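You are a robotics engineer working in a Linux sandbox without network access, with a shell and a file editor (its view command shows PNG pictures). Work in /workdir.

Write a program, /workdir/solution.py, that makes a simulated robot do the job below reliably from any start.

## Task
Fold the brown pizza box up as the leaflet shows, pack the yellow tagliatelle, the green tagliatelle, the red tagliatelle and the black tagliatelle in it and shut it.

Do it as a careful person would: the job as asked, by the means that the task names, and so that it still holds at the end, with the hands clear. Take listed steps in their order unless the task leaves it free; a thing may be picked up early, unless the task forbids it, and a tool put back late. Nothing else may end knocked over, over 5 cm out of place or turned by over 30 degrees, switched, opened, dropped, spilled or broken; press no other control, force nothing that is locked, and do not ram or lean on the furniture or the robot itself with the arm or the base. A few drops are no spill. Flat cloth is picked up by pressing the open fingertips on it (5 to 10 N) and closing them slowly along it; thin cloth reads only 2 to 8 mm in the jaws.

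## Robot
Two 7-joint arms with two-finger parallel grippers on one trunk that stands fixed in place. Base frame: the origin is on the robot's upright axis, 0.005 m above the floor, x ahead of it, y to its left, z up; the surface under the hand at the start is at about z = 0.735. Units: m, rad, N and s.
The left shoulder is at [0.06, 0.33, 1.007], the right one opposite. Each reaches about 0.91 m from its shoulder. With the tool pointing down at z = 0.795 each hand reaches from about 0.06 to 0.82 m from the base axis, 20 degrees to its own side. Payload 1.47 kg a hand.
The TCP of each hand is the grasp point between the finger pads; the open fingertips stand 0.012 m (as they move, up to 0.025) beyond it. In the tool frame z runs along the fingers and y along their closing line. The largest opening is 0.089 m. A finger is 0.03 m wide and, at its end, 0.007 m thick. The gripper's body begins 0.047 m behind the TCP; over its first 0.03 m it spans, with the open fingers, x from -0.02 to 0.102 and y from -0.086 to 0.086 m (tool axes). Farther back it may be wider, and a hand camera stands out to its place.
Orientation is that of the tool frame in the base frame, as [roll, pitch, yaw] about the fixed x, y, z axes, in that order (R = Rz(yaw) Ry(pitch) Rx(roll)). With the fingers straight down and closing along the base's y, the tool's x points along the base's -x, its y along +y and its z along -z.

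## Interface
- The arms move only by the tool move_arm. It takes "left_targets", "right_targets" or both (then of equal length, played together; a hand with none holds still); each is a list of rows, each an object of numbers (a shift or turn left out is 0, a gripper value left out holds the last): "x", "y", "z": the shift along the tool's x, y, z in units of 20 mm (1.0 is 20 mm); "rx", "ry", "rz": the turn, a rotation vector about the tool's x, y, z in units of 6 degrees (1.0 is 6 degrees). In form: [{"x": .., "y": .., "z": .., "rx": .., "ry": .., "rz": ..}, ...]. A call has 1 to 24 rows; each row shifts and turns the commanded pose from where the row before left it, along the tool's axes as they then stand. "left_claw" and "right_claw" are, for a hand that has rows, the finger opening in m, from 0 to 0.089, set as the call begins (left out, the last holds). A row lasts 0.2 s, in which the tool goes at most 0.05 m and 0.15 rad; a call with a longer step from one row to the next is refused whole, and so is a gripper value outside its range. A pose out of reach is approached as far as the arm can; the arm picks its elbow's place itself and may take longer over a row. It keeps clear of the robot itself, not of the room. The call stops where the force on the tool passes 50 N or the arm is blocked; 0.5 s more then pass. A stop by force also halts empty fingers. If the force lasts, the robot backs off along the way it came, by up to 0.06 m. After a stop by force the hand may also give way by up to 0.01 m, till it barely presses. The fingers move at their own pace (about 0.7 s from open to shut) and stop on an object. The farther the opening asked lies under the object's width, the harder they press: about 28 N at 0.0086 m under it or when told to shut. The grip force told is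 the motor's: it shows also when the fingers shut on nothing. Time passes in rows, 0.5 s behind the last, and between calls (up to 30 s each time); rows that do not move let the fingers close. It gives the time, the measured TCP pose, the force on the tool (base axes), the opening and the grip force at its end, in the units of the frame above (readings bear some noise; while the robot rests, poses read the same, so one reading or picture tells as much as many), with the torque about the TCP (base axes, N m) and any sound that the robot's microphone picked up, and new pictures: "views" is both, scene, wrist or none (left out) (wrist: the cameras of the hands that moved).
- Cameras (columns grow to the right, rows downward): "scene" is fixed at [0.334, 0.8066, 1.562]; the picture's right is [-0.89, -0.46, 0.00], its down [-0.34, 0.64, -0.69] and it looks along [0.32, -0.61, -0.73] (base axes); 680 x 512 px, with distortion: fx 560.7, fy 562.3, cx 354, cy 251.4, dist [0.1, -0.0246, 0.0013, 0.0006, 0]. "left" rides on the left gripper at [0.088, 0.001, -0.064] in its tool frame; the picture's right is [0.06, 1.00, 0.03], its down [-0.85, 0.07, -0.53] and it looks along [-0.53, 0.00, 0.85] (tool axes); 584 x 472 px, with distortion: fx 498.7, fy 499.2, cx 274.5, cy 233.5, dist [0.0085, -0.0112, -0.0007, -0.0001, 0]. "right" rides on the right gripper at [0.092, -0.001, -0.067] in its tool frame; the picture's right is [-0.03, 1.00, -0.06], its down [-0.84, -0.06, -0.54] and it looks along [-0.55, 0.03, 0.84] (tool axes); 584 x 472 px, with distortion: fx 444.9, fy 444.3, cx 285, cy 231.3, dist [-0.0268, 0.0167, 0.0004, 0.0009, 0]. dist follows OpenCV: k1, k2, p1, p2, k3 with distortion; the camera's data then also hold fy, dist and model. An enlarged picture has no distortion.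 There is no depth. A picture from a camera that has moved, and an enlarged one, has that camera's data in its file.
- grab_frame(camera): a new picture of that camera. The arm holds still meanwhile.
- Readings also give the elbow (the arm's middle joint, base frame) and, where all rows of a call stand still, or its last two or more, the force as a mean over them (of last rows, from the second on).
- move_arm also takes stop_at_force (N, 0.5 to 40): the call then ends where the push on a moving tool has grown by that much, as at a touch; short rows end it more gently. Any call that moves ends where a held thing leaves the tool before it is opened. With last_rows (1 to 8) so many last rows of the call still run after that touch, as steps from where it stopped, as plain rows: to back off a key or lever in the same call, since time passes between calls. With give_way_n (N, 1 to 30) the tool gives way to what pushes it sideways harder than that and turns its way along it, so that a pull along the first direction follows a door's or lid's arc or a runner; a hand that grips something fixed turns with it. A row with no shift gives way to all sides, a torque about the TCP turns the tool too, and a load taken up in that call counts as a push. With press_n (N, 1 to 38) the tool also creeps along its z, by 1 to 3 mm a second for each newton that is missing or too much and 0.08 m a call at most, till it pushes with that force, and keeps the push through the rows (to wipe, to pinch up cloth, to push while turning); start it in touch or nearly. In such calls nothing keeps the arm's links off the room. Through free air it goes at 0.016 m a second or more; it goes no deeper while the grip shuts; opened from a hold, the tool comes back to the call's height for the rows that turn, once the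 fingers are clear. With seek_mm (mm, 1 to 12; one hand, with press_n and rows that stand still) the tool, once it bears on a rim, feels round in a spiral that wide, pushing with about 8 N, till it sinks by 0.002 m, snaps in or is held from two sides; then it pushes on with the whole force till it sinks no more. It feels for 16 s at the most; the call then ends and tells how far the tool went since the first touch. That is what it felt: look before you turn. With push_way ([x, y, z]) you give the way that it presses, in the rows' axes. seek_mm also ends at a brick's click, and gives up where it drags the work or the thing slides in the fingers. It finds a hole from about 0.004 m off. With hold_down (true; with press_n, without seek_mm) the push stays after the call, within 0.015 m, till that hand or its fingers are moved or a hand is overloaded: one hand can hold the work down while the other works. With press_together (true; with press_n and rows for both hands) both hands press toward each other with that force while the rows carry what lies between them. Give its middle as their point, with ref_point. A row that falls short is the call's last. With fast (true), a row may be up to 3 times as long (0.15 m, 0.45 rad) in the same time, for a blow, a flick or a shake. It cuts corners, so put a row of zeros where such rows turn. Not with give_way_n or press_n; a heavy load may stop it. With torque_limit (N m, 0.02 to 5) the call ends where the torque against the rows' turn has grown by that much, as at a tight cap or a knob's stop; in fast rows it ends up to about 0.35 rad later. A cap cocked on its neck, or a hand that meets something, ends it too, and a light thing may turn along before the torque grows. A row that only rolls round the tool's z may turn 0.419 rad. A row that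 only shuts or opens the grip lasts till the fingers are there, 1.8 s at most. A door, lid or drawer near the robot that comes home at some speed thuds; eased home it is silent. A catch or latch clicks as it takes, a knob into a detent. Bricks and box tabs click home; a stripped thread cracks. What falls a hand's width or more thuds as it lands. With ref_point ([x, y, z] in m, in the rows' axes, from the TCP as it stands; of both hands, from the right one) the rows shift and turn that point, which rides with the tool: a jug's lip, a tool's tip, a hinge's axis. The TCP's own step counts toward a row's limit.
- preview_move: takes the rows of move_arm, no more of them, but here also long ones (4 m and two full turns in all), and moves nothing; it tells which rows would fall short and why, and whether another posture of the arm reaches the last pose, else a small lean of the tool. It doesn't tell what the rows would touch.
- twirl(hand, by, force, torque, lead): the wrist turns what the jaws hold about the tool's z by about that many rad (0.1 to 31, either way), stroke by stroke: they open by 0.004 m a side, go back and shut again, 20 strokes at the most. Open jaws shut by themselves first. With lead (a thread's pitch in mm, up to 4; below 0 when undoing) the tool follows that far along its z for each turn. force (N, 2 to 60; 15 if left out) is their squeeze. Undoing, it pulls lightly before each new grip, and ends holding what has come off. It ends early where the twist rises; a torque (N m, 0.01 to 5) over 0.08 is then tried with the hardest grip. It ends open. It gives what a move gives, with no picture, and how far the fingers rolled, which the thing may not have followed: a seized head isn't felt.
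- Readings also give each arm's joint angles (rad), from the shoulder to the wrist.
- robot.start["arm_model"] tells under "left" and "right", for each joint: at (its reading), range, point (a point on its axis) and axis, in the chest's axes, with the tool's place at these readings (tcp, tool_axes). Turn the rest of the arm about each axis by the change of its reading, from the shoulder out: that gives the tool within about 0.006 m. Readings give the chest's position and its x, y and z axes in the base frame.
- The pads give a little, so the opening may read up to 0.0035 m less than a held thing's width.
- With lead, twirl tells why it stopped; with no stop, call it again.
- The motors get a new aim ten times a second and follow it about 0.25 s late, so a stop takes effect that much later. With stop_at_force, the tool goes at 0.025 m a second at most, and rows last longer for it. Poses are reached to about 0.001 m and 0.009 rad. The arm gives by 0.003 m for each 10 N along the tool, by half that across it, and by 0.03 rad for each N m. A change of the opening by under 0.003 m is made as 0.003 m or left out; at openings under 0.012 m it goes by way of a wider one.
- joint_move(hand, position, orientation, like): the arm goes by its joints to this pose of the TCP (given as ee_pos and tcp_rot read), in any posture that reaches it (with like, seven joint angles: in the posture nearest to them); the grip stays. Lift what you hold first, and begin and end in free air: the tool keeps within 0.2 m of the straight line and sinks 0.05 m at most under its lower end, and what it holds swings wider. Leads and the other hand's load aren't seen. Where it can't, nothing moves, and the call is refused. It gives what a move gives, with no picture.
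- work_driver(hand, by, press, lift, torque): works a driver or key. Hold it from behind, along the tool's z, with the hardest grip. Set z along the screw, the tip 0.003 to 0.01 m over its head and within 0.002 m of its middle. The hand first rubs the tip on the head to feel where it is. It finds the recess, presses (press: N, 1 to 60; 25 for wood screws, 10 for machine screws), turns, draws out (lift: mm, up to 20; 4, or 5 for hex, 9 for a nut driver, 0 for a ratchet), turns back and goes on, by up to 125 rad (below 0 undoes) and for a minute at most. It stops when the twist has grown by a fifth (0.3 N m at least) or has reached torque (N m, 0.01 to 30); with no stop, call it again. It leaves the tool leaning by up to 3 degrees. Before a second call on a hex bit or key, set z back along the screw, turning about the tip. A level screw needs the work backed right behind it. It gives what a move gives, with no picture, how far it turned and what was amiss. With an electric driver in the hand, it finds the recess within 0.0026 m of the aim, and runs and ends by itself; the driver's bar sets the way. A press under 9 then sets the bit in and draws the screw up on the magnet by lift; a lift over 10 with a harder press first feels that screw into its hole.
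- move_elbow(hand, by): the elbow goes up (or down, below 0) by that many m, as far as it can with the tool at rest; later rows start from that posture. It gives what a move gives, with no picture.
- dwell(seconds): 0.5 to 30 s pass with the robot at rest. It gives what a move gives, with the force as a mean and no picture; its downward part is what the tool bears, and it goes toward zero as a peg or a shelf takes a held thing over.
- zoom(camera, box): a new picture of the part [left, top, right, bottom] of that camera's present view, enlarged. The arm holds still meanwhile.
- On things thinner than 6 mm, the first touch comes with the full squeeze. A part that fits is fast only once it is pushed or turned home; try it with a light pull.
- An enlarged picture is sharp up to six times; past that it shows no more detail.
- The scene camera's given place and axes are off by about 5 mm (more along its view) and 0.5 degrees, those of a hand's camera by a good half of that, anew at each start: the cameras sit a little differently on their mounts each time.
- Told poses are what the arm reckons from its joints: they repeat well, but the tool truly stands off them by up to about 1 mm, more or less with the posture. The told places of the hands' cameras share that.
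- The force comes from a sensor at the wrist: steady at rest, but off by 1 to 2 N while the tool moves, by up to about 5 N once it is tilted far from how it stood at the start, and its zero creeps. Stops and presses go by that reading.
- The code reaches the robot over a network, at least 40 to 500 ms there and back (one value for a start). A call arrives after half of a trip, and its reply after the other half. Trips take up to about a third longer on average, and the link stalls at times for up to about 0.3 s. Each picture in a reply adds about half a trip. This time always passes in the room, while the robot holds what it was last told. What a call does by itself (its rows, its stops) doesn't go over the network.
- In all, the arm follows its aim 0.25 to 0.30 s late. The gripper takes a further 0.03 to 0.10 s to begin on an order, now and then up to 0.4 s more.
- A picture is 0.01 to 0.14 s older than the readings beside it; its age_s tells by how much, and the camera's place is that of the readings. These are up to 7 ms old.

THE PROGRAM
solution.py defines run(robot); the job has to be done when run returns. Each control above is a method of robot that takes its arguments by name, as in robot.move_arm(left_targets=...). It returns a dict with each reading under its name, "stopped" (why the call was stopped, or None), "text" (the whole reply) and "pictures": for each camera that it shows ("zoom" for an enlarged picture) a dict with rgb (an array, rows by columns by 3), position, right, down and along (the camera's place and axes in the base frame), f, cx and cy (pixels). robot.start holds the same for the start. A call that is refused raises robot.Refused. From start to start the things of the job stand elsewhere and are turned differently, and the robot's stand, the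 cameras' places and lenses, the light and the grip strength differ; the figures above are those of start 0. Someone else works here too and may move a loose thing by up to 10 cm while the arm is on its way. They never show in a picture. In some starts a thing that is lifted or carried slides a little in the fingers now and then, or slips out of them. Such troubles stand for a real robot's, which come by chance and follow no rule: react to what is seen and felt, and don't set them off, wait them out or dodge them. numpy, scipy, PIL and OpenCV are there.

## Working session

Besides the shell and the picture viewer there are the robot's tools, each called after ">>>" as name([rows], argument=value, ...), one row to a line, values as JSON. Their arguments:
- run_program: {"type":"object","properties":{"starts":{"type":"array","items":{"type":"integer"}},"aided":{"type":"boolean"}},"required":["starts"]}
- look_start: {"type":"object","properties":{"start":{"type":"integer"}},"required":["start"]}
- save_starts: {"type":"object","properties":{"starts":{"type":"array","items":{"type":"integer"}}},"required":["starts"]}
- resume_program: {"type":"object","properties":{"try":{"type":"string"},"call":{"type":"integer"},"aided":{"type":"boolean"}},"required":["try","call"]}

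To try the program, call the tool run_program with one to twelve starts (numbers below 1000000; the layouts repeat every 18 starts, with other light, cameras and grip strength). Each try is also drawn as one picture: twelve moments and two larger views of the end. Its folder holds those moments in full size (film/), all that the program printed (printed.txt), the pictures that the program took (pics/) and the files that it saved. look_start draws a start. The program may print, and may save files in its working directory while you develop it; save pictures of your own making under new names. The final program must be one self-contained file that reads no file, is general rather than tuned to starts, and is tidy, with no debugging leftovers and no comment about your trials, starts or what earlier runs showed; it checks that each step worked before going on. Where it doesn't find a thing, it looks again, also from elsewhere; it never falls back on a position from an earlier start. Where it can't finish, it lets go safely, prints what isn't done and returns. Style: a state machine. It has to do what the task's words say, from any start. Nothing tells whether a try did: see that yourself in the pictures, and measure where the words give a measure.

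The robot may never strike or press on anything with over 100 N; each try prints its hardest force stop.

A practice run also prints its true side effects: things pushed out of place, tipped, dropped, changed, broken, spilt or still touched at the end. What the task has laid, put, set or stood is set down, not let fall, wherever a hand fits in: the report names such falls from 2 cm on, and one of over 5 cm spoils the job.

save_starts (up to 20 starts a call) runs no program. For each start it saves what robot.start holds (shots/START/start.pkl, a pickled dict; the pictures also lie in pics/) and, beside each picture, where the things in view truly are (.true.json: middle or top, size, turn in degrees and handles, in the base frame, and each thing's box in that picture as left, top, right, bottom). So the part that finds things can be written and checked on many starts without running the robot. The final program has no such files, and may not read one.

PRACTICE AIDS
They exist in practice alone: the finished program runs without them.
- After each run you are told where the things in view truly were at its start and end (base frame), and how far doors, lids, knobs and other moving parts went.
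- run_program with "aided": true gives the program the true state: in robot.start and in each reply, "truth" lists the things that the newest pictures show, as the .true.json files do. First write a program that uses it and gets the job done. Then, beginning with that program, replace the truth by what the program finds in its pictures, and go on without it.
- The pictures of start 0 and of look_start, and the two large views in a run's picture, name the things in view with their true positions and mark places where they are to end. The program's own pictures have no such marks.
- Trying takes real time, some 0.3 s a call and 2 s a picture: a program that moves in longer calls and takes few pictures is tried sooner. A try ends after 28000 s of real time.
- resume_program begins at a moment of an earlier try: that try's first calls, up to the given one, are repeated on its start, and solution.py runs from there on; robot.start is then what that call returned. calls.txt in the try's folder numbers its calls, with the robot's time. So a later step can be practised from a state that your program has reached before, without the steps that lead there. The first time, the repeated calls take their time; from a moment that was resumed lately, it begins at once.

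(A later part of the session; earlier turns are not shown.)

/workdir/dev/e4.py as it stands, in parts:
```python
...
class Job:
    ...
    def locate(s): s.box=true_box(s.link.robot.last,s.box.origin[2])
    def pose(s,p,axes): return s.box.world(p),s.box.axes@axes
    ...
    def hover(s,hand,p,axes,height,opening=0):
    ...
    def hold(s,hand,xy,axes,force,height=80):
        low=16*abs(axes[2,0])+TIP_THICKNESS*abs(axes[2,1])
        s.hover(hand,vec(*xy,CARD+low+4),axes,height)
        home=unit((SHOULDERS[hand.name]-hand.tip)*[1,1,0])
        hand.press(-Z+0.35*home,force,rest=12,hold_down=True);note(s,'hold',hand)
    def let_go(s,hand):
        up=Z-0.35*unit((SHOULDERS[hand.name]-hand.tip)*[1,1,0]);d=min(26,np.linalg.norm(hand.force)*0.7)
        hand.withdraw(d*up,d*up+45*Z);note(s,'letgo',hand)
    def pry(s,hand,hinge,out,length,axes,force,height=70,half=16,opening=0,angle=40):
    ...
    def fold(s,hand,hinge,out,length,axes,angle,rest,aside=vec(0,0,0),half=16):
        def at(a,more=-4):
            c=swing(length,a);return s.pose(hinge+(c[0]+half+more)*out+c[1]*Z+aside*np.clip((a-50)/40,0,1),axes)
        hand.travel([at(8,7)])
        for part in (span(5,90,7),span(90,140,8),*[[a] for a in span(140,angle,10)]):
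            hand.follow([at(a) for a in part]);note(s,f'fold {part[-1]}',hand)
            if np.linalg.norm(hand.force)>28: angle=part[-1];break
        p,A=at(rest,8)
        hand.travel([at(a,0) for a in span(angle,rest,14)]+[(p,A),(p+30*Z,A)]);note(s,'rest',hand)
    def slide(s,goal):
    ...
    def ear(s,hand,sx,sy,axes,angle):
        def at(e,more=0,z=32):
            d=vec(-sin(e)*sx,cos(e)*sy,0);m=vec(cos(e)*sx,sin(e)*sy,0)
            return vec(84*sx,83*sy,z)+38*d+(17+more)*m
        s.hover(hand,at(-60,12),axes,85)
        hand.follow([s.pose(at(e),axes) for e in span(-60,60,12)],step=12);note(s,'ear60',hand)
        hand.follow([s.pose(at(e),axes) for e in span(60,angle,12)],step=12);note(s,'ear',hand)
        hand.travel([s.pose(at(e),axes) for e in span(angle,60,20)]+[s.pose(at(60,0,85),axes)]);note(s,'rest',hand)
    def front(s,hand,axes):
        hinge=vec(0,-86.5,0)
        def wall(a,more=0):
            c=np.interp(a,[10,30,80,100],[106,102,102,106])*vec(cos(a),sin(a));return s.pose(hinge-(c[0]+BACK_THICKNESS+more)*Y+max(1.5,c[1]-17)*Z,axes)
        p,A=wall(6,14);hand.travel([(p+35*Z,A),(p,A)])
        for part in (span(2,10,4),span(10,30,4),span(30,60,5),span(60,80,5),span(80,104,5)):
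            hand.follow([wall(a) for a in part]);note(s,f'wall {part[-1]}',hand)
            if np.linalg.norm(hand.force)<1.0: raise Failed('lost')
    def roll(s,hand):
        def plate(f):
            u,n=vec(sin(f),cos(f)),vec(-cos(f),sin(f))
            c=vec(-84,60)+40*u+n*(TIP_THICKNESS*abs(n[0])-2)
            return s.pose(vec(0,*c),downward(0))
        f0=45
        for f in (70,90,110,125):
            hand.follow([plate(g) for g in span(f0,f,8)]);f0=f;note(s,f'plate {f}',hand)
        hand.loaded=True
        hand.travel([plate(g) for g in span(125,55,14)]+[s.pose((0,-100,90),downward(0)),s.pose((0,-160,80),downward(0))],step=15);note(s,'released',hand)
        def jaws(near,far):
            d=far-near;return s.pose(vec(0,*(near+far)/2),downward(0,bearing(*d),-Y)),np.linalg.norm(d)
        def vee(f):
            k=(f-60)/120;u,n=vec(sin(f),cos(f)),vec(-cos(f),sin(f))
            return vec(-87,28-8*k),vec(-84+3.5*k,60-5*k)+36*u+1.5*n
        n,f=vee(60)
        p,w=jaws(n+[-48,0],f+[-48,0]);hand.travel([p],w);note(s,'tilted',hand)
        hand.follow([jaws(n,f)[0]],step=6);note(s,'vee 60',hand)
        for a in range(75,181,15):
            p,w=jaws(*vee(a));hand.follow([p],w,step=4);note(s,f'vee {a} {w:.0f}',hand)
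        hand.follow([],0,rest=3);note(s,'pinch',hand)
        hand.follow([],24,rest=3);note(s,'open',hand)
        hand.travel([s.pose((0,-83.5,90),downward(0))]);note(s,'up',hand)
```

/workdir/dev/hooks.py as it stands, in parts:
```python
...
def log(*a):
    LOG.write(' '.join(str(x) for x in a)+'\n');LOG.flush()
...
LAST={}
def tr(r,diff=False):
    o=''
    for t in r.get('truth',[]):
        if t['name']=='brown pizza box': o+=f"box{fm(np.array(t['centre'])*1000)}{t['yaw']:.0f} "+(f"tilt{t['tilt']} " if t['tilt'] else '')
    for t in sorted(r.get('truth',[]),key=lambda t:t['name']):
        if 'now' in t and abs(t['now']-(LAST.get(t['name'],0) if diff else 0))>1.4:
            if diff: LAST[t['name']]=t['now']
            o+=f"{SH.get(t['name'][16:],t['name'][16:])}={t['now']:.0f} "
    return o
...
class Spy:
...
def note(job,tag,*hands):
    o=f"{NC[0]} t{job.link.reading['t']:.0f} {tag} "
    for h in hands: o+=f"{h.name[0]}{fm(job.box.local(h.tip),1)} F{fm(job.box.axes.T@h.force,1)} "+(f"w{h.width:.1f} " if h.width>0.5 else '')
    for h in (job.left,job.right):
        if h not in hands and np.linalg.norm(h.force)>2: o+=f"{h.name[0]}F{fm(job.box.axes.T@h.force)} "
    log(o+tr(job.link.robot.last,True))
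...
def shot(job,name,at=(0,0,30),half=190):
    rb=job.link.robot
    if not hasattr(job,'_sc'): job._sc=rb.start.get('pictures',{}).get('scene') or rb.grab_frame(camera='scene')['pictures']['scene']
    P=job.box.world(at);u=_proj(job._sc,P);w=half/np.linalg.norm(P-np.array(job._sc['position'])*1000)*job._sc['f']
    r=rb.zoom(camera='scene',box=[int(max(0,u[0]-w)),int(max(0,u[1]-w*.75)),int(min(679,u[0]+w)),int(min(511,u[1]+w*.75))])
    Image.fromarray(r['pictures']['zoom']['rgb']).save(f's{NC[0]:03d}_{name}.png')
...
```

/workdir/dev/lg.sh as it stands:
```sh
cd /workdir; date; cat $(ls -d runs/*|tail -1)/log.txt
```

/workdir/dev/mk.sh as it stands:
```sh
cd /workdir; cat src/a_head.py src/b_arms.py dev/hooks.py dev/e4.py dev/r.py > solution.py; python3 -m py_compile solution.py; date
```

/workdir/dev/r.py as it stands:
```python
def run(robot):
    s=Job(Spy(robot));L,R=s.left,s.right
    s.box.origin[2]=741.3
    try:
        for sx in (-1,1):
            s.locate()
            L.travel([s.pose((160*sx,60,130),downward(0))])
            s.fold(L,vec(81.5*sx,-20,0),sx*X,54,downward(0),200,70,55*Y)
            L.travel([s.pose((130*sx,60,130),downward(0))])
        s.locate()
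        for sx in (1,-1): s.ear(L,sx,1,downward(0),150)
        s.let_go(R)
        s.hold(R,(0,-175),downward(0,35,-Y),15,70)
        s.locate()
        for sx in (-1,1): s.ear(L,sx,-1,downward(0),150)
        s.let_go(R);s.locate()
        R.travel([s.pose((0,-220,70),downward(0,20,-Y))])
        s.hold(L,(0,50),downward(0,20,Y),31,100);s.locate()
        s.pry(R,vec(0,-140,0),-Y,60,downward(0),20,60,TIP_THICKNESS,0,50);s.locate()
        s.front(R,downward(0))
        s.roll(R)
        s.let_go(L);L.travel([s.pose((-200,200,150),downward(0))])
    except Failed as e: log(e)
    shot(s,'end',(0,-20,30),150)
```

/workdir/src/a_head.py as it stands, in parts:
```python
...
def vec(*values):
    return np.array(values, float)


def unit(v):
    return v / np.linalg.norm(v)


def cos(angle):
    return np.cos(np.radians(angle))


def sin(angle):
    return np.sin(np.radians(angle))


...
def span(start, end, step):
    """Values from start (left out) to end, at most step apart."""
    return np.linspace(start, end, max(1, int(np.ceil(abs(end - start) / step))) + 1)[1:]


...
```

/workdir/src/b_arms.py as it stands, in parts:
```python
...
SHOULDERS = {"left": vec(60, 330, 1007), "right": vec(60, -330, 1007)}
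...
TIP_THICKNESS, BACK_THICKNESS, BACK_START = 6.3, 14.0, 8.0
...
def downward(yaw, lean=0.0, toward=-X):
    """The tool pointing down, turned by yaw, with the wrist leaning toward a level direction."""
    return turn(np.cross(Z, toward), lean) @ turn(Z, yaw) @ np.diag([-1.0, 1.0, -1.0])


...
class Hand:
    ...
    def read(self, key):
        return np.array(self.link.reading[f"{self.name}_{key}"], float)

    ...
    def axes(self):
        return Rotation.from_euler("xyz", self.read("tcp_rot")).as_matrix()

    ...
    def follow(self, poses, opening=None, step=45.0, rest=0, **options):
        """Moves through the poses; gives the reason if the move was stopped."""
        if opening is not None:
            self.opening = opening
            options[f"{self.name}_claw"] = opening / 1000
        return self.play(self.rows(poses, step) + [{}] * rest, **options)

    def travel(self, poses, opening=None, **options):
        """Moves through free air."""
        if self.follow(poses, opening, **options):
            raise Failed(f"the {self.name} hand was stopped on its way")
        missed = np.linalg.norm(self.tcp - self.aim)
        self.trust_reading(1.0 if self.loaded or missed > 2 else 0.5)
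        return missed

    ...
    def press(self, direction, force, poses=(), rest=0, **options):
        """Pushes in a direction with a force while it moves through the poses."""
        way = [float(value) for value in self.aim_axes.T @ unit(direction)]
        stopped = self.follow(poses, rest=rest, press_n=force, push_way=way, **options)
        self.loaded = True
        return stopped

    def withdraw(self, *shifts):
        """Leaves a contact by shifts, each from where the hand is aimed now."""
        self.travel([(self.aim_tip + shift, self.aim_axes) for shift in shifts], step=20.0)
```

```bash
sh /workdir/dev/lg.sh | sed 's/ 743)/)/' | grep -v "load\|table"
```

```text
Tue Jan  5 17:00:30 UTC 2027
3 t115 fold 90.0 l(-96.3 35.7 40.0) F(-2.7 -1.5 0.0) rF(1 -0 33) box(476 127)4 Ls=92 Rs=65 
4 t117 fold 140.0 l(-64.3 35.7 32.0) F(-9.2 0.9 6.0) rF(2 0 33) box(476 127)4 LBe=-5 LFe=-5 Ls=138 
5 t118 fold 150.0 l(-61.2 35.8 28.5) F(-14.8 2.0 12.2) rF(2 -0 33) box(476 127)4 LBe=-18 LFe=-18 Ls=144 
6 t119 fold 160.0 l(-58.5 35.8 24.7) F(-18.6 3.6 19.6) rF(1 0 33) box(476 127)4 LBe=-34 LFe=-34 Ls=150 
7 t119 fold 170.0 l(-54.8 35.9 17.3) F(-15.3 3.2 18.9) rF(2 0 34) box(476 127)4 LBe=-75 LFe=-75 Ls=161 
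8 t120 fold 180.0 l(-54.1 35.8 15.8) F(-24.2 7.2 35.2) rF(2 1 33) box(476 127)4 LBe=-79 LFe=-79 
9 t123 rest l(-126.1 8.1 67.0) F(0.5 0.4 -0.7) rF(1 -2 35) box(477 127)4 LBe=-38 LFe=-38 Ls=87 
13 t131 fold 90.0 l(96.1 34.2 41.4) F(2.8 -1.4 -0.5) rF(1 -2 36) box(476 127)4 Rs=93 
14 t133 fold 140.0 l(65.3 36.6 34.8) F(5.4 0.6 2.8) rF(1 -2 35) box(476 127)4 Rs=135 
15 t134 fold 150.0 l(63.2 36.5 32.8) F(6.4 1.7 7.5) rF(0 -2 35) box(476 127)4 RBe=-6 RFe=-6 Rs=138 
16 t135 fold 160.0 l(60.7 36.5 30.2) F(4.9 3.1 15.6) rF(1 -2 35) box(476 127)4 RBe=-16 RFe=-16 Rs=143 
17 t136 fold 170.0 l(59.4 36.3 27.1) F(3.7 3.8 20.9) rF(1 -2 35) box(476 127)4 RBe=-26 RFe=-26 Rs=147 
18 t137 fold 180.0 l(59.7 35.4 22.5) F(2.4 3.9 27.7) rF(1 -2 35) box(476 127)4 RBe=-43 RFe=-43 Rs=152 
19 t139 rest l(125.0 7.7 66.8) F(-0.1 0.5 -1.1) rF(1 -1 34) box(476 127)4 RBe=-30 RFe=-30 Rs=83 
22 t145 ear60 l(60.2 116.7 31.7) F(1.9 1.6 -0.9) rF(1 -2 35) box(476 127)4 RBe=56 Rs=92 
23 t148 ear l(50.6 59.0 32.2) F(-1.2 0.5 -0.5) rF(1 -2 35) box(476 127)4 RBe=147 Rs=81 
24 t150 rest l(59.6 117.2 85.2) F(-1.0 0.6 -1.0) rF(1 -1 34) box(476 127)4 RBe=78 
26 t155 ear60 l(-59.1 117.1 31.4) F(-1.0 1.6 -1.2) rF(1 -2 35) box(476 127)4 LBe=56 Ls=92 
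27 t158 ear l(-49.8 58.9 32.2) F(0.3 1.0 -0.5) rF(1 -2 35) box(476 127)4 LBe=148 Ls=82 
28 t160 rest l(-58.9 116.1 83.8) F(-0.7 0.0 -0.9) rF(1 -2 35) box(476 127)4 LBe=75 
29 t162 letgo r(-1.5 -20.9 50.4) F(1.0 -0.9 -0.4) box(476 127)4 
31 t167 hold r(-0.8 -175.8 4.7) F(1.0 -0.7 13.2) box(476 127)4 
33 t173 ear60 l(-58.9 -116.5 32.5) F(-1.1 -0.8 -1.4) rF(1 -1 16) box(476 127)4 LFe=58 Ls=92 
34 t176 ear l(-50.4 -58.6 32.3) F(0.6 -0.3 -0.4) rF(1 -0 15) box(476 127)4 LFe=148 Ls=79 
35 t178 rest l(-60.0 -117.8 84.9) F(-0.5 0.0 -0.7) rF(1 -1 16) box(476 127)4 LFe=78 
37 t183 ear60 l(59.5 -117.2 31.6) F(0.9 -0.8 -0.6) rF(1 -1 15) box(476 127)4 RFe=57 Rs=92 
38 t185 ear l(50.1 -58.9 31.7) F(-1.1 -0.6 -0.1) rF(1 -1 15) box(476 127)4 RFe=145 Rs=79 
39 t187 rest l(59.2 -117.0 83.6) F(-0.4 0.4 -1.0) rF(2 -0 14) box(476 127)4 RFe=73 Rs=77 
40 t188 letgo r(-1.3 -175.6 51.7) F(1.2 -0.4 -0.3) box(476 127)4 
43 t196 hold l(-1.3 51.2 3.0) F(-1.2 2.2 27.0) box(476 127)4 
53 t208 pry 14.0 r(1.6 -198.6 8.8) F(-1.1 -18.8 1.9) lF(-2 5 34) box(477 129)5 I=4 T=4 
54 t210 pry 28.0 r(2.0 -194.6 21.3) F(-2.1 -19.7 4.9) lF(-2 6 34) box(477 129)5 I=12 T=11 
55 t212 pry 50.0 r(2.4 -179.8 39.8) F(-5.1 -18.7 14.6) lF(-1 7 34) box(477 130)5 I=39 
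56 t214 free r(-0.7 -202.7 36.5) F(-0.0 -0.4 0.3) lF(-2 7 35) box(477 130)5 I=14 T=-1 
58 t216 wall 10.0 r(0.6 -209.3 0.9) F(-1.4 -6.5 1.3) lF(-2 7 34) box(477 130)5 
59 t217 wall 30.0 r(0.8 -193.0 33.8) F(-1.0 -7.7 3.3) lF(-1 7 34) box(477 130)5 F=3 I=36 T=11 
60 t219 wall 60.0 r(0.7 -154.0 71.6) F(-0.1 -4.9 1.9) lF(-1 6 34) box(477 130)5 F=28 I=46 T=14 
61 t221 wall 80.0 r(0.9 -119.6 84.6) F(-0.6 -3.7 2.3) lF(-2 7 35) box(477 130)5 F=49 I=51 RFe=75 Rs=76 
62 t222 wall 104.0 r(1.0 -74.4 86.9) F(0.3 -1.9 3.4) lF(-1 6 34) box(477 130)5 F=80 I=46 LFe=87 RFe=86 T=11 
63 t224 plate 70 r(1.3 -46.6 74.8) F(-1.2 -4.0 3.4) lF(-1 6 34) box(477 129)5 F=94 I=54 LFe=109 RFe=105 T=15 
64 t225 plate 90 r(1.3 -44.3 68.2) F(-5.5 -9.7 18.8) lF(-0 6 33) box(477 129)5 I=62 LFe=111 
65 t226 plate 110 r(1.1 -43.8 64.7) F(-8.0 -10.4 30.0) lF(-1 6 33) box(477 130)5 I=68 RFe=108 
66 t227 plate 125 r(1.2 -43.8 62.3) F(-8.7 -7.5 38.0) lF(-0 6 33) box(477 130)5 I=71 Rs=78 
67 t231 released r(0.3 -160.2 79.9) F(0.1 -0.5 0.1) lF(-1 6 34) box(477 129)5 F=52 I=36 LFe=78 RFe=78 T=2 
68 t233 tilted r(0.9 -118.3 55.2) F(2.0 -1.4 -0.6) w61.1 lF(-1 7 34) box(477 129)5 F=71 I=38 LFe=84 RFe=84 
69 t235 vee 60 r(0.5 -71.2 53.5) F(2.8 -1.6 0.8) w61.6 lF(-1 6 34) box(477 129)5 F=91 I=54 LFe=91 RFe=92 T=7 
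70 t236 vee 75 57 r(1.0 -69.6 49.8) F(1.0 -4.2 3.3) w58.4 lF(-1 6 35) box(477 129)5 I=66 LFe=93 
71 t238 vee 90 53 r(1.4 -67.7 45.6) F(0.5 -3.9 5.2) w53.6 lF(-1 5 33) box(477 129)5 I=80 
72 t239 vee 105 47 r(1.7 -67.1 45.2) F(-2.0 -4.8 14.5) w48.8 lF(-0 5 33) box(477 129)5 I=86 T=9 
73 t240 vee 120 40 r(1.5 -67.6 44.9) F(-3.8 -8.3 22.4) w44.0 lF(-0 5 32) box(477 129)5 I=93 LFe=91 Rs=79 
74 t241 vee 135 33 r(1.5 -68.2 43.3) F(-6.8 -6.2 27.5) w40.0 lF(0 5 33) box(477 129)5 I=100 
75 t242 vee 150 25 r(1.3 -69.3 41.2) F(-5.9 -3.7 28.7) w37.1 lF(0 5 33) box(477 129)5 I=105 Ls=82 Rs=82 T=12 
76 t244 vee 165 17 r(1.4 -71.0 38.1) F(-5.0 -1.0 27.3) w33.9 lF(-0 6 34) box(477 129)5 I=110 Ls=83 Rs=83 T=17 
77 t245 vee 180 8 r(1.3 -72.3 37.0) F(-3.0 3.4 26.2) w33.6 lF(-0 5 32) box(477 129)5 T=22 
78 t246 pinch r(1.3 -74.5 33.2) F(-4.3 2.9 23.5) w30.7 lF(-0 5 33) box(477 129)5 I=114 Ls=85 Rs=85 T=26 
79 t248 open r(1.3 -75.5 33.1) F(-2.2 -4.1 3.0) w27.5 lF(-1 6 34) box(477 129)5 I=116 
   ! 80 stopped in row 2 (right hand): the held thing left the tool; the commanded pose is now the measured one
the right hand was stopped on its way
```

```bash
cd /workdir
python3 - <<'EOF'
s=open('dev/e4.py').read()
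a=s.index("        def plate(f):");b=s.index("        def jaws(near,far):")
s=s[:a]+'''        def plate(t,k=1):
            f=t+38;u,n=vec(sin(f),cos(f)),vec(-cos(f),sin(f))
            c=vec(-86.5,55)+6*vec(sin(t),cos(t))+np.interp(f,[80,105],[13,9])*u+1.5*n+vec(TIP_THICKNESS*np.interp(f,[80,105],[-1,1]),0)
            g=min(f-12,95);c=c+k*13*vec(cos(g),-sin(g))
            return s.pose(vec(0,*c),downward(0))
        hand.follow([plate(8,0)],step=5);note(s,'plate',hand)
        t0=8
        for t in (12,25,40,55,70,85):
            hand.follow([plate(g) for g in span(t0,t,8)],step=4);t0=t;note(s,f'plate {t}',hand)
        hand.loaded=True
        hand.travel([plate(50,0),plate(0,0),s.pose((0,-110,80),downward(0)),s.pose((0,-160,80),downward(0))],step=15);note(s,'released',hand)
'''+s[b:]
s=s.replace("hand.follow([],24,rest=3)","hand.follow([],40,rest=3)")
open('dev/e4.py','w').write(s)
s=open('dev/r.py').read()
a=s.index("        for sx in (-1,1):\n");b=s.index("        s.roll")
open('dev/r.py','w').write(s[:a]+s[b:])
s=open('dev/hooks.py').read()
s=s.replace("""        if t['name']=='brown pizza box': o+=""","""        if t['name']=='brown pizza box' and not(diff and np.abs(np.array([*t['centre'],t['yaw']/500,t['tilt']/1000])-LAST.get('b',0)).max()<0.0015):
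            if diff: LAST['b']=np.array([*t['centre'],t['yaw']/500,t['tilt']/1000])
            o+=""").replace("""        if h not in hands and np.linalg.norm(h.force)>2: o+=""","""        if h not in hands and np.linalg.norm(h.force-LAST.get(h.name,0))>4:
            LAST[h.name]=h.force;o+=""")
open('dev/hooks.py','w').write(s)
EOF
sh dev/mk.sh
```

```text
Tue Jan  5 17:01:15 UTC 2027
```

>>> resume_program(try="021_start5", call=124, aided=true)

```text
start 5: the program ran to its end; ended at 259 s after 25 calls; force stops 0; side effects: none; picture: runs/022_start5/film.png
truly, at the start (base frame, m): brown pizza box middle [0.506, 0.111, 0.743], turned 4.0 degrees; tagliatelle middle [0.606, -0.122, 0.755], turned -168.0 degrees; brown pizza box inside top [0.506, 0.113, 0.744], turned 4.0 degrees; tagliatelle middle [0.66, -0.338, 0.755], turned 7.0 degrees; tagliatelle middle [0.719, -0.097, 0.755], turned 76.0 degrees; tagliatelle middle [0.727, -0.189, 0.755], turned -147.0 degrees; brown pizza box right back ear middle [0.605, 0.231, 0.743], turned to 0.0 degrees (shut 90.0, open 0.0); brown pizza box back wall middle [0.497, 0.224, 0.743], turned to -0.0 degrees (shut 90.0, open 0.0); brown pizza box right side middle [0.614, 0.119, 0.743], turned to -0.0 degrees (shut 90.0, open 0.0); brown pizza box right lid wing middle [0.586, 0.342, 0.743], turned to 0.0 degrees (shut 90.0, open 0.0); brown pizza box lid middle [0.489, 0.332, 0.743], turned to 0.0 degrees (shut 90.0, open 0.0); brown pizza box left back ear middle [0.389, 0.215, 0.743], turned to 0.0 degrees (shut 90.0, open 0.0); brown pizza box left side middle [0.398, 0.103, 0.743], turned to -0.0 degrees (shut 90.0, open 0.0); brown pizza box right front ear middle [0.622, 0.007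, 0.743], turned to -0.0 degrees (shut 90.0, open 0.0); brown pizza box inner wall middle [0.519, -0.061, 0.743], turned to -0.0 degrees (shut 90.0, open 0.0); brown pizza box left lid wing middle [0.391, 0.327, 0.743], turned to 0.0 degrees (shut 90.0, open 0.0)
truly, at the end (base frame, m): brown pizza box middle [0.476, 0.128, 0.743], turned 5.0 degrees; tagliatelle middle [0.606, -0.122, 0.755], turned -168.0 degrees; brown pizza box inside top [0.476, 0.129, 0.744], turned 5.0 degrees; tagliatelle middle [0.66, -0.338, 0.755], turned 7.0 degrees; tagliatelle middle [0.719, -0.097, 0.755], turned 76.0 degrees; tagliatelle middle [0.727, -0.189, 0.755], turned -147.0 degrees; brown pizza box inner wall middle [0.485, 0.026, 0.81], turned to 64.0 degrees (shut 90.0, open 0.0); brown pizza box wall top middle [0.486, 0.008, 0.789], turned to 18.0 degrees (shut 90.0, open 0.0); brown pizza box front wall middle [0.485, 0.025, 0.764], turned to 53.1 degrees (shut 90.0, open 0.0); brown pizza box right front ear middle [0.539, 0.046, 0.772], turned to 82.7 degrees (shut 90.0, open 0.0); brown pizza box left front ear middle [0.43, 0.037, 0.771], turned to 84.7 degrees (shut 90.0, open 0.0); brown pizza box right side middle [0.561, 0.135, 0.769], turned to 83.7 degrees (shut 90.0, open 0.0); brown pizza box left side middle [0.393, 0.121, 0.769], turned to 86.4 degrees (shut 90.0, open 0.0); brown pizza box right back ear middle [0.525, 0.221, 0.772], turned to 77.8 degrees (shut 90.0, open 0.0); brown pizza box left back ear middle [0.414, 0.214, 0.771], turned to 74.7 degrees (shut 90.0, open 0.0); brown pizza box left lid wing middle [0.36, 0.343, 0.743], turned to 0.0 degrees (shut 90.0, open 0.0)
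truly, parts that move: brown pizza box right back ear turns from 90 (shut) to 0 (open) degrees: 0 at the start, -42.7 to 147.3 on the way, 77.8 at the end; brown pizza box back wall turns from 90 (shut) to 0 (open) degrees: -0 at the start, -0 to -0 on the way, -0 at the end; brown pizza box right side turns from 90 (shut) to 0 (open) degrees: -0 at the start, -0 to 151.9 on the way, 83.7 at the end; brown pizza box right lid wing turns from 90 (shut) to 0 (open) degrees: 0 at the start, 0 to 0 on the way, 0 at the end; brown pizza box lid turns from 90 (shut) to 0 (open) degrees: 0 at the start, 0 to 0 on the way, 0 at the end; brown pizza box left back ear turns from 90 (shut) to 0 (open) degrees: 0 at the start, -78.8 to 147.7 on the way, 74.7 at the end; brown pizza box left side turns from 90 (shut) to 0 (open) degrees: -0 at the start, -0 to 162.2 on the way, 86.4 at the end; brown pizza box right front ear turns from 90 (shut) to 0 (open) degrees: -0 at the start, -42.7 to 144.9 on the way, 82.7 at the end
```

```bash
sh /workdir/dev/lg.sh
```

```text
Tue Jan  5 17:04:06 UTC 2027
1 t224 plate r(0.6 -82.7 74.1) F(0.2 -1.9 7.2) lF(-1 6 34) box(477 129 743)5 F=85 I=44 LBe=75 LFe=88 Ls=78 RBe=78 RFe=88 Rs=75 T=10 
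2 t225 plate 12 r(0.7 -71.3 67.4) F(-1.7 -3.5 11.0) F=94 I=50 LFe=109 RFe=106 T=15 
3 t226 plate 25 r(0.6 -69.6 65.0) F(-1.7 -3.6 14.5) I=52 LFe=111 T=21 
4 t227 plate 40 r(0.7 -68.9 64.2) F(-5.1 -6.5 23.0) LFe=113 RFe=108 T=22 
5 t228 plate 55 r(0.8 -68.0 63.5) F(-9.1 -13.3 32.9) I=49 LFe=116 RFe=110 Rs=76 T=27 
6 t229 plate 70 r(0.5 -67.2 62.8) F(-11.2 -17.0 38.7) I=46 Ls=76 RFe=112 T=31 
7 t230 plate 85 r(0.8 -65.9 61.9) F(-12.3 -16.1 42.6) F=96 I=40 LFe=118 RFe=124 T=37 
8 t233 released r(-1.1 -160.0 78.8) F(0.1 -0.5 0.2) F=53 I=27 LFe=78 RFe=78 T=16 
9 t236 tilted r(1.2 -119.0 52.8) F(2.1 -1.4 -0.1) w61.6 F=68 LFe=83 RFe=83 
10 t238 vee 60 r(0.9 -71.9 54.6) F(2.1 -4.0 0.9) w62.1 F=92 I=37 LFe=96 RFe=95 T=20 
11 t239 vee 75 57 r(1.2 -68.8 53.1) F(0.9 -4.7 6.6) w59.2 I=48 
   ! 12 stopped in row 2 (right hand): the held thing left the tool; the commanded pose is now the measured one
12 t241 vee 90 53 r(1.2 -67.5 51.6) F(-0.7 -3.9 3.6) w54.1 I=56 Ls=78 Rs=78 T=22 
13 t243 vee 105 47 r(2.4 -66.8 45.6) F(-1.5 -7.2 17.1) w49.9 I=74 T=20 
14 t244 vee 120 40 r(2.4 -67.4 44.3) F(-3.6 -8.0 23.2) w45.1 I=88 LFe=93 Ls=80 RFe=92 Rs=80 T=15 
15 t245 vee 135 33 r(2.1 -69.5 41.5) F(-6.4 -10.4 27.5) w37.6 I=96 T=18 
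16 t246 vee 150 25 r(2.2 -70.9 39.1) F(-5.1 -7.0 27.8) w33.9 I=102 LFe=92 Ls=82 Rs=82 T=22 
17 t248 vee 165 17 r(2.4 -72.4 35.7) F(-4.5 -3.7 25.6) w31.2 I=106 T=27 
18 t249 vee 180 8 r(2.3 -74.4 34.1) F(-2.3 -1.4 26.0) w29.6 I=109 Ls=84 Rs=84 T=32 
19 t250 pinch r(2.5 -76.7 30.8) F(-1.8 -1.1 22.3) w26.9 I=112 T=37 
20 t253 open r(2.5 -75.4 33.9) F(0.4 -0.0 2.6) w40.8 F=88 I=107 LFe=89 Ls=86 RFe=89 Rs=86 T=29 
21 t254 up r(-0.3 -81.7 87.5) F(0.2 -0.7 0.5) w40.3 F=53 I=64 LFe=85 RFe=83 Rs=84 T=18 
22 t256 letgo l(0.6 47.0 57.0) F(-0.8 0.6 -1.0) 
```

```bash
cd /workdir && python3 - <<'EOF'
s=open('dev/e4.py').read()
a=s.index("        for part in (span(5,90,7)");b=s.index("        p,A=at(rest,8)")
s=s[:a]+'''        for part in (span(5,90,7),span(90,angle,8)):
            hand.follow([at(a) for a in part]);note(s,f'fold {part[-1]}',hand)
        way=-Z-0.4*s.box.axes@out+0.3*unit((SHOULDERS[hand.name]-hand.tip)*[1,1,0])
        hand.press(way,34,rest=10);note(s,'pressed',hand)
        hand.withdraw(-unit(way)*36)
'''+s[b:]
s=s.replace("[at(a,0) for a in span(angle,rest,14)]","[at(a,0) for a in span(angle-10,rest,14)]")
s+='''    def nudge(s,hand,sx,axes):
        s.hover(hand,vec(118*sx,0,42),axes,85)
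        hand.follow([s.pose((94*sx,0,42),axes)],step=6);note(s,'nudge',hand)
        hand.travel([s.pose((110*sx,0,42),axes)],step=2.5)
        hand.travel([s.pose((110*sx,0,85),axes)]);note(s,'nudged',hand)
'''
a=s.index("        def wall(a,more=0):");b=s.index("        p,A=wall(6,14)")
s=s[:a]+'''        def wall(a,more=0):
            t=np.interp(a,[10,28,70,100],[0,30,30,0]);r=np.interp(a,[10,20,80,100],[107,108,108,108])
            d=np.interp(a,[10,30,60],[13,14,20])
            c=r*vec(cos(a),sin(a))+(BACK_THICKNESS+more)*vec(cos(t),-sin(t))-d*vec(sin(t),cos(t))
            return s.pose(hinge-c[0]*Y+max(1.5,c[1])*Z,downward(0,t,-Y))
'''+s[b:]
s=s.replace("span(80,104,5)","span(80,100,5)").replace("f=t+38","f=t+30")
open('dev/e4.py','w').write(s)
EOF
cat > dev/r.py <<'EOF'
def run(robot):
    s=Job(Spy(robot));L,R=s.left,s.right
    s.box.origin[2]=741.3
    try:
        for sx in (1,):
            s.locate()
            L.travel([s.pose((160*sx,0,70),downward(0))])
            s.fold(L,vec(81.5*sx,-20,0),sx*X,54,downward(0),140,70,55*Y)
            L.travel([s.pose((130*sx,60,100),downward(0))])
        s.locate()
        for sx in (1,-1): s.ear(L,sx,1,downward(0),170)
        s.let_go(R)
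        s.hold(R,(0,-175),downward(0,35,-Y),15,70)
        s.locate()
        for sx in (-1,1): s.ear(L,sx,-1,downward(0),170)
        for sx in (1,-1): s.nudge(L,sx,downward(0))
        s.let_go(R);s.locate()
        R.travel([s.pose((0,-220,70),downward(0,20,-Y))])
        s.hold(L,(0,50),downward(0,20,Y),31,100);s.locate()
        s.pry(R,vec(0,-140,0),-Y,60,downward(0),20,60,TIP_THICKNESS,0,50);s.locate()
        s.front(R,downward(0))
        s.roll(R)
        s.let_go(L);L.travel([s.pose((-200,200,150),downward(0))])
    except Failed as e: log(e)
    shot(s,'end',(0,-20,30),150)
EOF
sh dev/mk.sh
```

```text
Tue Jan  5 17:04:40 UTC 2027
```

>>> resume_program(try="021_start5", call=81, aided=true)

```text
start 5: the program ran to its end; ended at 284 s after 82 calls; force stops 0; side effects: none; picture: runs/023_start5/film.png
truly, at the start (base frame, m): brown pizza box middle [0.506, 0.111, 0.743], turned 4.0 degrees; tagliatelle middle [0.606, -0.122, 0.755], turned -168.0 degrees; brown pizza box inside top [0.506, 0.113, 0.744], turned 4.0 degrees; tagliatelle middle [0.66, -0.338, 0.755], turned 7.0 degrees; tagliatelle middle [0.719, -0.097, 0.755], turned 76.0 degrees; tagliatelle middle [0.727, -0.189, 0.755], turned -147.0 degrees; brown pizza box right back ear middle [0.605, 0.231, 0.743], turned to 0.0 degrees (shut 90.0, open 0.0); brown pizza box back wall middle [0.497, 0.224, 0.743], turned to -0.0 degrees (shut 90.0, open 0.0); brown pizza box right side middle [0.614, 0.119, 0.743], turned to -0.0 degrees (shut 90.0, open 0.0); brown pizza box right lid wing middle [0.586, 0.342, 0.743], turned to 0.0 degrees (shut 90.0, open 0.0); brown pizza box lid middle [0.489, 0.332, 0.743], turned to 0.0 degrees (shut 90.0, open 0.0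); brown pizza box left back ear middle [0.389, 0.215, 0.743], turned to 0.0 degrees (shut 90.0, open 0.0); brown pizza box left side middle [0.398, 0.103, 0.743], turned to -0.0 degrees (shut 90.0, open 0.0); brown pizza box right front ear middle [0.622, 0.007, 0.743], turned to -0.0 degrees (shut 90.0, open 0.0); brown pizza box inner wall middle [0.519, -0.061, 0.743], turned to -0.0 degrees (shut 90.0, open 0.0); brown pizza box left lid wing middle [0.391, 0.327, 0.743], turned to 0.0 degrees (shut 90.0, open 0.0)
truly, at the end (base frame, m): brown pizza box middle [0.478, 0.128, 0.743], turned 4.0 degrees; tagliatelle middle [0.606, -0.122, 0.755], turned -168.0 degrees; brown pizza box inside top [0.477, 0.129, 0.744], turned 4.0 degrees; tagliatelle middle [0.66, -0.338, 0.755], turned 7.0 degrees; tagliatelle middle [0.719, -0.097, 0.755], turned 76.0 degrees; tagliatelle middle [0.727, -0.189, 0.755], turned -147.0 degrees; brown pizza box inner wall middle [0.485, 0.031, 0.808], turned to 35.1 degrees (shut 90.0, open 0.0); brown pizza box wall top middle [0.486, 0.01, 0.788], turned to 53.9 degrees (shut 90.0, open 0.0); brown pizza box front wall middle [0.485, 0.025, 0.764], turned to 52.0 degrees (shut 90.0, open 0.0); brown pizza box right front ear middle [0.536, 0.047, 0.769], turned to 87.3 degrees (shut 90.0, open 0.0); brown pizza box left front ear middle [0.431, 0.038, 0.77], turned to 85.6 degrees (shut 90.0, open 0.0); brown pizza box right side middle [0.559, 0.134, 0.769], turned to 90.0 degrees (shut 90.0, open 0.0); brown pizza box left side middle [0.395, 0.121, 0.769], turned to 87.7 degrees (shut 90.0, open 0.0); brown pizza box right back ear middle [0.523, 0.215, 0.769], turned to 88.7 degrees (shut 90.0, open 0.0); brown pizza box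 left back ear middle [0.418, 0.209, 0.77], turned to 85.0 degrees (shut 90.0, open 0.0); brown pizza box left lid wing middle [0.363, 0.344, 0.743], turned to 0.0 degrees (shut 90.0, open 0.0)
truly, parts that move: brown pizza box right back ear turns from 90 (shut) to 0 (open) degrees: 0 at the start, -78.9 to 167.7 on the way, 88.7 at the end; brown pizza box back wall turns from 90 (shut) to 0 (open) degrees: -0 at the start, -0.1 to -0 on the way, -0 at the end; brown pizza box right side turns from 90 (shut) to 0 (open) degrees: -0 at the start, -0 to 162 on the way, 90 at the end; brown pizza box right lid wing turns from 90 (shut) to 0 (open) degrees: 0 at the start, 0 to 0 on the way, 0 at the end; brown pizza box lid turns from 90 (shut) to 0 (open) degrees: 0 at the start, 0 to 0 on the way, 0 at the end; brown pizza box left back ear turns from 90 (shut) to 0 (open) degrees: 0 at the start, -78.8 to 166.8 on the way, 85 at the end; brown pizza box left side turns from 90 (shut) to 0 (open) degrees: -0 at the start, -0 to 162.2 on the way, 87.7 at the end; brown pizza box right front ear turns from 90 (shut) to 0 (open) degrees: -0 at the start, -78.9 to 165 on the way, 87.3 at the end
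```

```bash
sh /workdir/dev/lg.sh | grep -v "load\|table\|ear60"
```

```text
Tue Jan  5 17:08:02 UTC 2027
3 t146 fold 90.0 l(95.7 34.9 40.4) F(1.4 -0.6 -0.3) rF(0 -2 36) box(476 127 743)4 LBe=-38 LFe=-38 Ls=87 RBe=-30 RFe=-30 Rs=94 
4 t148 fold 140.0 l(62.6 34.8 32.8) F(3.0 0.4 0.4) Rs=140 
5 t150 pressed l(53.3 35.0 17.6) F(7.6 0.3 18.7) RBe=-79 RFe=-79 Rs=162 
7 t153 rest l(124.6 8.7 63.2) F(0.1 0.4 -0.7) RBe=-39 RFe=-39 Rs=90 
11 t162 ear l(60.2 48.1 32.0) F(-1.3 0.1 -0.8) RBe=168 Rs=83 
12 t164 rest l(59.8 116.9 85.5) F(-0.1 0.1 -0.8) RBe=89 
15 t172 ear l(-59.9 48.6 32.0) F(1.2 0.6 -0.9) LBe=167 Ls=82 
16 t174 rest l(-59.2 117.1 85.5) F(-0.7 0.6 -1.0) LBe=85 
17 t176 letgo r(-0.5 -20.8 51.0) F(1.4 -0.8 -0.7) 
19 t181 hold r(-1.2 -175.6 4.8) F(1.8 -0.3 13.4) 
22 t189 ear l(-60.8 -48.3 31.8) F(0.5 -0.1 -0.7) LFe=165 Ls=76 
23 t191 rest l(-60.4 -117.0 84.2) F(-0.6 0.4 -0.9) LFe=84 
26 t199 ear l(60.5 -47.5 32.0) F(-1.3 0.6 -0.4) RFe=165 Rs=79 
27 t201 rest l(59.1 -116.6 84.0) F(-0.5 0.2 -0.6) RFe=85 
29 t204 nudge l(95.5 0.1 42.7) F(2.5 0.8 -0.7) box(474 127 743)5 Rs=92 
31 t208 nudged l(110.0 -0.3 84.6) F(-0.2 0.7 -0.9) 
33 t212 nudge l(-95.1 0.3 41.1) F(-3.7 1.1 0.0) box(477 127 743)4 Ls=92 
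35 t215 nudged l(-110.2 -0.4 85.5) F(-0.6 0.4 -0.9) Ls=88 
36 t216 letgo r(-1.4 -175.9 53.3) F(1.3 -0.9 -0.3) 
39 t225 hold l(-2.0 51.5 3.2) F(-1.8 2.7 27.5) rF(1 -1 -0) 
48 t236 pry 14.0 r(1.9 -198.2 9.1) F(-1.0 -17.8 1.7) I=5 T=4 
49 t238 pry 28.0 r(2.0 -194.1 21.2) F(-1.5 -19.3 4.4) box(478 129 743)4 I=12 T=11 
50 t240 pry 50.0 r(2.1 -178.9 40.6) F(-3.2 -16.7 13.1) I=39 
51 t242 free r(-0.2 -202.7 36.2) F(0.1 -0.7 0.6) lF(-2 7 34) I=15 T=-1 
53 t244 wall 10.0 r(-0.6 -208.3 4.5) F(-1.0 -4.0 0.5) T=1 
54 t245 wall 30.0 r(0.2 -186.3 35.4) F(1.3 -3.0 -0.5) F=11 I=29 T=8 
55 t247 wall 60.0 r(-0.0 -143.7 70.1) F(0.7 -4.5 2.2) F=35 I=40 Rs=89 T=14 
56 t248 wall 80.0 r(0.1 -112.5 83.3) F(0.8 -3.0 2.2) F=61 I=36 LFe=86 RFe=87 T=11 
57 t250 wall 100.0 r(-0.6 -82.7 86.5) F(0.3 -2.1 2.1) F=86 I=30 LFe=89 Ls=86 RFe=89 T=8 
58 t251 plate r(-0.1 -85.4 73.7) F(0.6 -2.1 4.3) F=90 I=28 
59 t253 plate 12 r(-0.1 -77.1 66.8) F(-3.4 -9.6 8.0) I=36 LFe=93 RFe=93 T=26 
60 t254 plate 25 r(0.5 -73.4 63.3) F(-2.1 -6.7 8.6) T=42 
61 t255 plate 40 r(0.6 -71.3 59.8) F(-1.5 -5.3 12.0) Rs=88 T=56 
62 t256 plate 55 r(1.0 -69.2 56.9) F(-2.1 -4.2 14.3) I=32 LFe=95 T=70 
63 t257 plate 70 r(1.7 -65.0 53.7) F(-0.4 -3.3 15.4) Ls=88 T=76 
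64 t258 plate 85 r(1.3 -63.6 47.6) F(0.8 0.5 11.0) LFe=93 Ls=90 Rs=90 T=93 
65 t260 released r(-0.0 -160.2 80.0) F(0.3 -0.3 0.4) F=51 I=19 LFe=86 Ls=88 RFe=87 T=46 
66 t263 tilted r(-0.2 -118.2 54.7) F(1.7 -1.4 -0.4) w61.1 F=55 T=48 
67 t265 vee 60 r(0.3 -72.6 52.9) F(0.7 -5.6 0.5) w62.1 F=85 LFe=89 RFe=89 
68 t266 vee 75 57 r(0.2 -68.6 48.5) F(0.8 -3.8 0.5) w56.8 F=90 LFe=91 T=53 
69 t267 vee 90 53 r(0.2 -67.3 43.7) F(1.7 -2.8 0.6) w52.8 I=23 T=64 
70 t268 vee 105 47 r(0.0 -67.4 38.6) F(1.9 -2.5 2.9) w47.2 I=26 LFe=93 T=75 
71 t270 vee 120 40 r(0.2 -68.4 33.5) F(1.5 -1.7 2.9) w41.3 I=29 LFe=90 T=86 
72 t271 vee 135 33 r(0.1 -70.9 29.1) F(0.6 -2.9 4.2) w35.2 I=34 Ls=90 T=96 
73 t272 vee 150 25 r(-0.1 -74.4 25.9) F(0.2 -2.9 4.6) w28.0 I=47 T=98 
74 t273 vee 165 17 r(0.1 -77.8 23.5) F(-0.2 -1.9 5.0) w21.1 I=62 
75 t275 vee 180 8 r(-0.1 -78.4 24.7) F(-1.3 -1.1 9.6) w23.2 I=66 T=93 
76 t276 pinch r(-0.2 -78.5 24.7) F(-1.2 -0.9 9.5) w23.2 
77 t278 open r(-0.4 -77.2 26.4) F(0.4 0.8 1.6) w40.8 F=88 I=54 T=90 
78 t279 up r(0.1 -83.8 89.4) F(-0.2 -0.3 0.7) w40.0 F=52 I=35 LFe=86 Ls=88 RFe=87 T=54 
79 t281 letgo l(-1.2 47.8 56.2) F(-0.8 0.7 -1.0) 
```

```bash
cd /workdir
cat > dev/r.py <<'EOF'
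def run(robot):
    s=Job(Spy(robot));L,R=s.left,s.right
    s.box.origin[2]=741.3
    try:
        R.follow([s.pose((0,-75,20),downward(0)),s.pose((0,-75,7),downward(0))],32,step=4);note(s,'low',R)
        for w,z in ((25,8),(18,10),(12,12),(0,14)):
            R.follow([s.pose((0,-88+max(w,9)/2,z),downward(0))],w,step=1.5);note(s,f'pinch {w}',R)
        R.follow([s.pose((0,-83.5,22),downward(0))],step=1.5);note(s,f'lift',R)
        R.follow([s.pose((0,-83.5,2),downward(0))],step=1.5);note(s,f'down',R)
        R.follow([s.pose((0,-83.5,12),downward(0))],step=3)
        R.follow([],40,rest=3);note(s,'open',R)
        R.travel([s.pose((0,-83.5,90),downward(0))]);note(s,'up',R)
        s.let_go(L);L.travel([s.pose((-200,200,150),downward(0))])
    except Failed as e: log(e)
    shot(s,'end',(0,-60,30),110)
EOF
sh dev/mk.sh
```

```text
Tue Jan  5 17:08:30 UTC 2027
```

>>> resume_program(try="023_start5", call=155, aided=true)

```text
start 5: the program ran to its end; ended at 295 s after 14 calls; force stops 0; side effects: none; picture: runs/024_start5/film.png
truly, at the start (base frame, m): brown pizza box middle [0.506, 0.111, 0.743], turned 4.0 degrees; tagliatelle middle [0.606, -0.122, 0.755], turned -168.0 degrees; brown pizza box inside top [0.506, 0.113, 0.744], turned 4.0 degrees; tagliatelle middle [0.66, -0.338, 0.755], turned 7.0 degrees; tagliatelle middle [0.719, -0.097, 0.755], turned 76.0 degrees; tagliatelle middle [0.727, -0.189, 0.755], turned -147.0 degrees; brown pizza box right back ear middle [0.605, 0.231, 0.743], turned to 0.0 degrees (shut 90.0, open 0.0); brown pizza box back wall middle [0.497, 0.224, 0.743], turned to -0.0 degrees (shut 90.0, open 0.0); brown pizza box right side middle [0.614, 0.119, 0.743], turned to -0.0 degrees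 (shut 90.0, open 0.0); brown pizza box right lid wing middle [0.586, 0.342, 0.743], turned to 0.0 degrees (shut 90.0, open 0.0); brown pizza box lid middle [0.489, 0.332, 0.743], turned to 0.0 degrees (shut 90.0, open 0.0); brown pizza box left back ear middle [0.389, 0.215, 0.743], turned to 0.0 degrees (shut 90.0, open 0.0); brown pizza box left side middle [0.398, 0.103, 0.743], turned to -0.0 degrees (shut 90.0, open 0.0); brown pizza box right front ear middle [0.622, 0.007, 0.743], turned to -0.0 degrees (shut 90.0, open 0.0); brown pizza box inner wall middle [0.519, -0.061, 0.743], turned to -0.0 degrees (shut 90.0, open 0.0); brown pizza box left lid wing middle [0.391, 0.327, 0.743], turned to 0.0 degrees (shut 90.0, open 0.0)
truly, at the end (base frame, m): brown pizza box middle [0.478, 0.126, 0.743], turned 4.0 degrees; tagliatelle middle [0.606, -0.122, 0.755], turned -168.0 degrees; brown pizza box inside top [0.478, 0.128, 0.744], turned 4.0 degrees; tagliatelle middle [0.66, -0.338, 0.755], turned 7.0 degrees; tagliatelle middle [0.719, -0.097, 0.755], turned 76.0 degrees; tagliatelle middle [0.727, -0.189, 0.755], turned -147.0 degrees; brown pizza box wall top middle [0.484, 0.043, 0.797], turned to 76.8 degrees (shut 90.0, open 0.0); brown pizza box inner wall middle [0.484, 0.047, 0.771], turned to 102.3 degrees (shut 90.0, open 0.0); brown pizza box front wall middle [0.484, 0.04, 0.769], turned to 89.6 degrees (shut 90.0, open 0.0); brown pizza box left front ear middle [0.432, 0.039, 0.769], turned to 89.6 degrees (shut 90.0, open 0.0); brown pizza box right front ear middle [0.536, 0.047, 0.769], turned to 89.6 degrees (shut 90.0, open 0.0); brown pizza box left side middle [0.397, 0.12, 0.769], turned to 89.8 degrees (shut 90.0, open 0.0); brown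 pizza box right side middle [0.559, 0.133, 0.769], turned to 90.0 degrees (shut 90.0, open 0.0); brown pizza box right back ear middle [0.524, 0.214, 0.769], turned to 88.7 degrees (shut 90.0, open 0.0); brown pizza box left back ear middle [0.419, 0.208, 0.769], turned to 85.0 degrees (shut 90.0, open 0.0); brown pizza box left lid wing middle [0.364, 0.343, 0.743], turned to 0.0 degrees (shut 90.0, open 0.0)
truly, parts that move: brown pizza box right back ear turns from 90 (shut) to 0 (open) degrees: 0 at the start, -78.9 to 167.7 on the way, 88.7 at the end; brown pizza box back wall turns from 90 (shut) to 0 (open) degrees: -0 at the start, -0.1 to 2.5 on the way, 0 at the end; brown pizza box right side turns from 90 (shut) to 0 (open) degrees: -0 at the start, -0 to 162 on the way, 90 at the end; brown pizza box right lid wing turns from 90 (shut) to 0 (open) degrees: 0 at the start, 0 to 0 on the way, 0 at the end; brown pizza box lid turns from 90 (shut) to 0 (open) degrees: 0 at the start, 0 to 0.1 on the way, -0 at the end; brown pizza box left back ear turns from 90 (shut) to 0 (open) degrees: 0 at the start, -38.1 to 166.8 on the way, 85 at the end; brown pizza box left side turns from 90 (shut) to 0 (open) degrees: -0 at the start, -0 to 92 on the way, 89.8 at the end; brown pizza box right front ear turns from 90 (shut) to 0 (open) degrees: -0 at the start, -0 to 89.6 on the way, 89.6 at the end
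```

```bash
sh /workdir/dev/lg.sh; cp /workdir/runs/024*/s0*end.png /workdir/tmp/m.png
```

```text
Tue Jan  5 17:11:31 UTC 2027
1 t275 low r(-1.3 -73.5 5.3) F(0.1 2.2 1.6) w32.8 lF(-1 6 33) box(478 128 743)4 F=89 I=59 LBe=85 LFe=90 Ls=90 RBe=89 Rs=90 T=97 
2 t276 pinch 25 r(-1.4 -74.1 3.8) F(0.6 3.6 0.5) w27.5 I=63 
3 t277 pinch 18 r(-1.9 -77.0 4.1) F(0.4 5.8 -4.1) w22.7 I=80 T=85 
4 t278 pinch 12 r(-2.5 -80.4 5.5) F(0.4 5.8 -5.0) w16.8 I=98 T=73 
5 t279 pinch 0 r(-1.6 -84.3 6.8) F(-2.3 0.7 -7.1) w9.1 I=109 T=71 
6 t281 lift r(-1.8 -84.1 12.8) F(-0.3 5.0 -10.8) w9.6 lF(-1 2 33) box(478 126 747)4 tilt2 B=2 
7 t285 down r(-1.2 -84.8 5.3) F(-8.6 -7.2 12.2) w9.1 box(479 126 743)4 B=0 I=107 T=73 
9 t289 open r(-1.2 -84.7 6.5) F(-0.0 -0.6 -0.3) w39.7 I=103 T=76 
10 t290 up r(-0.8 -84.5 87.1) F(0.0 -1.1 0.1) w39.7 
11 t292 letgo l(-0.8 48.4 55.4) F(-0.7 0.5 -1.1) 
```

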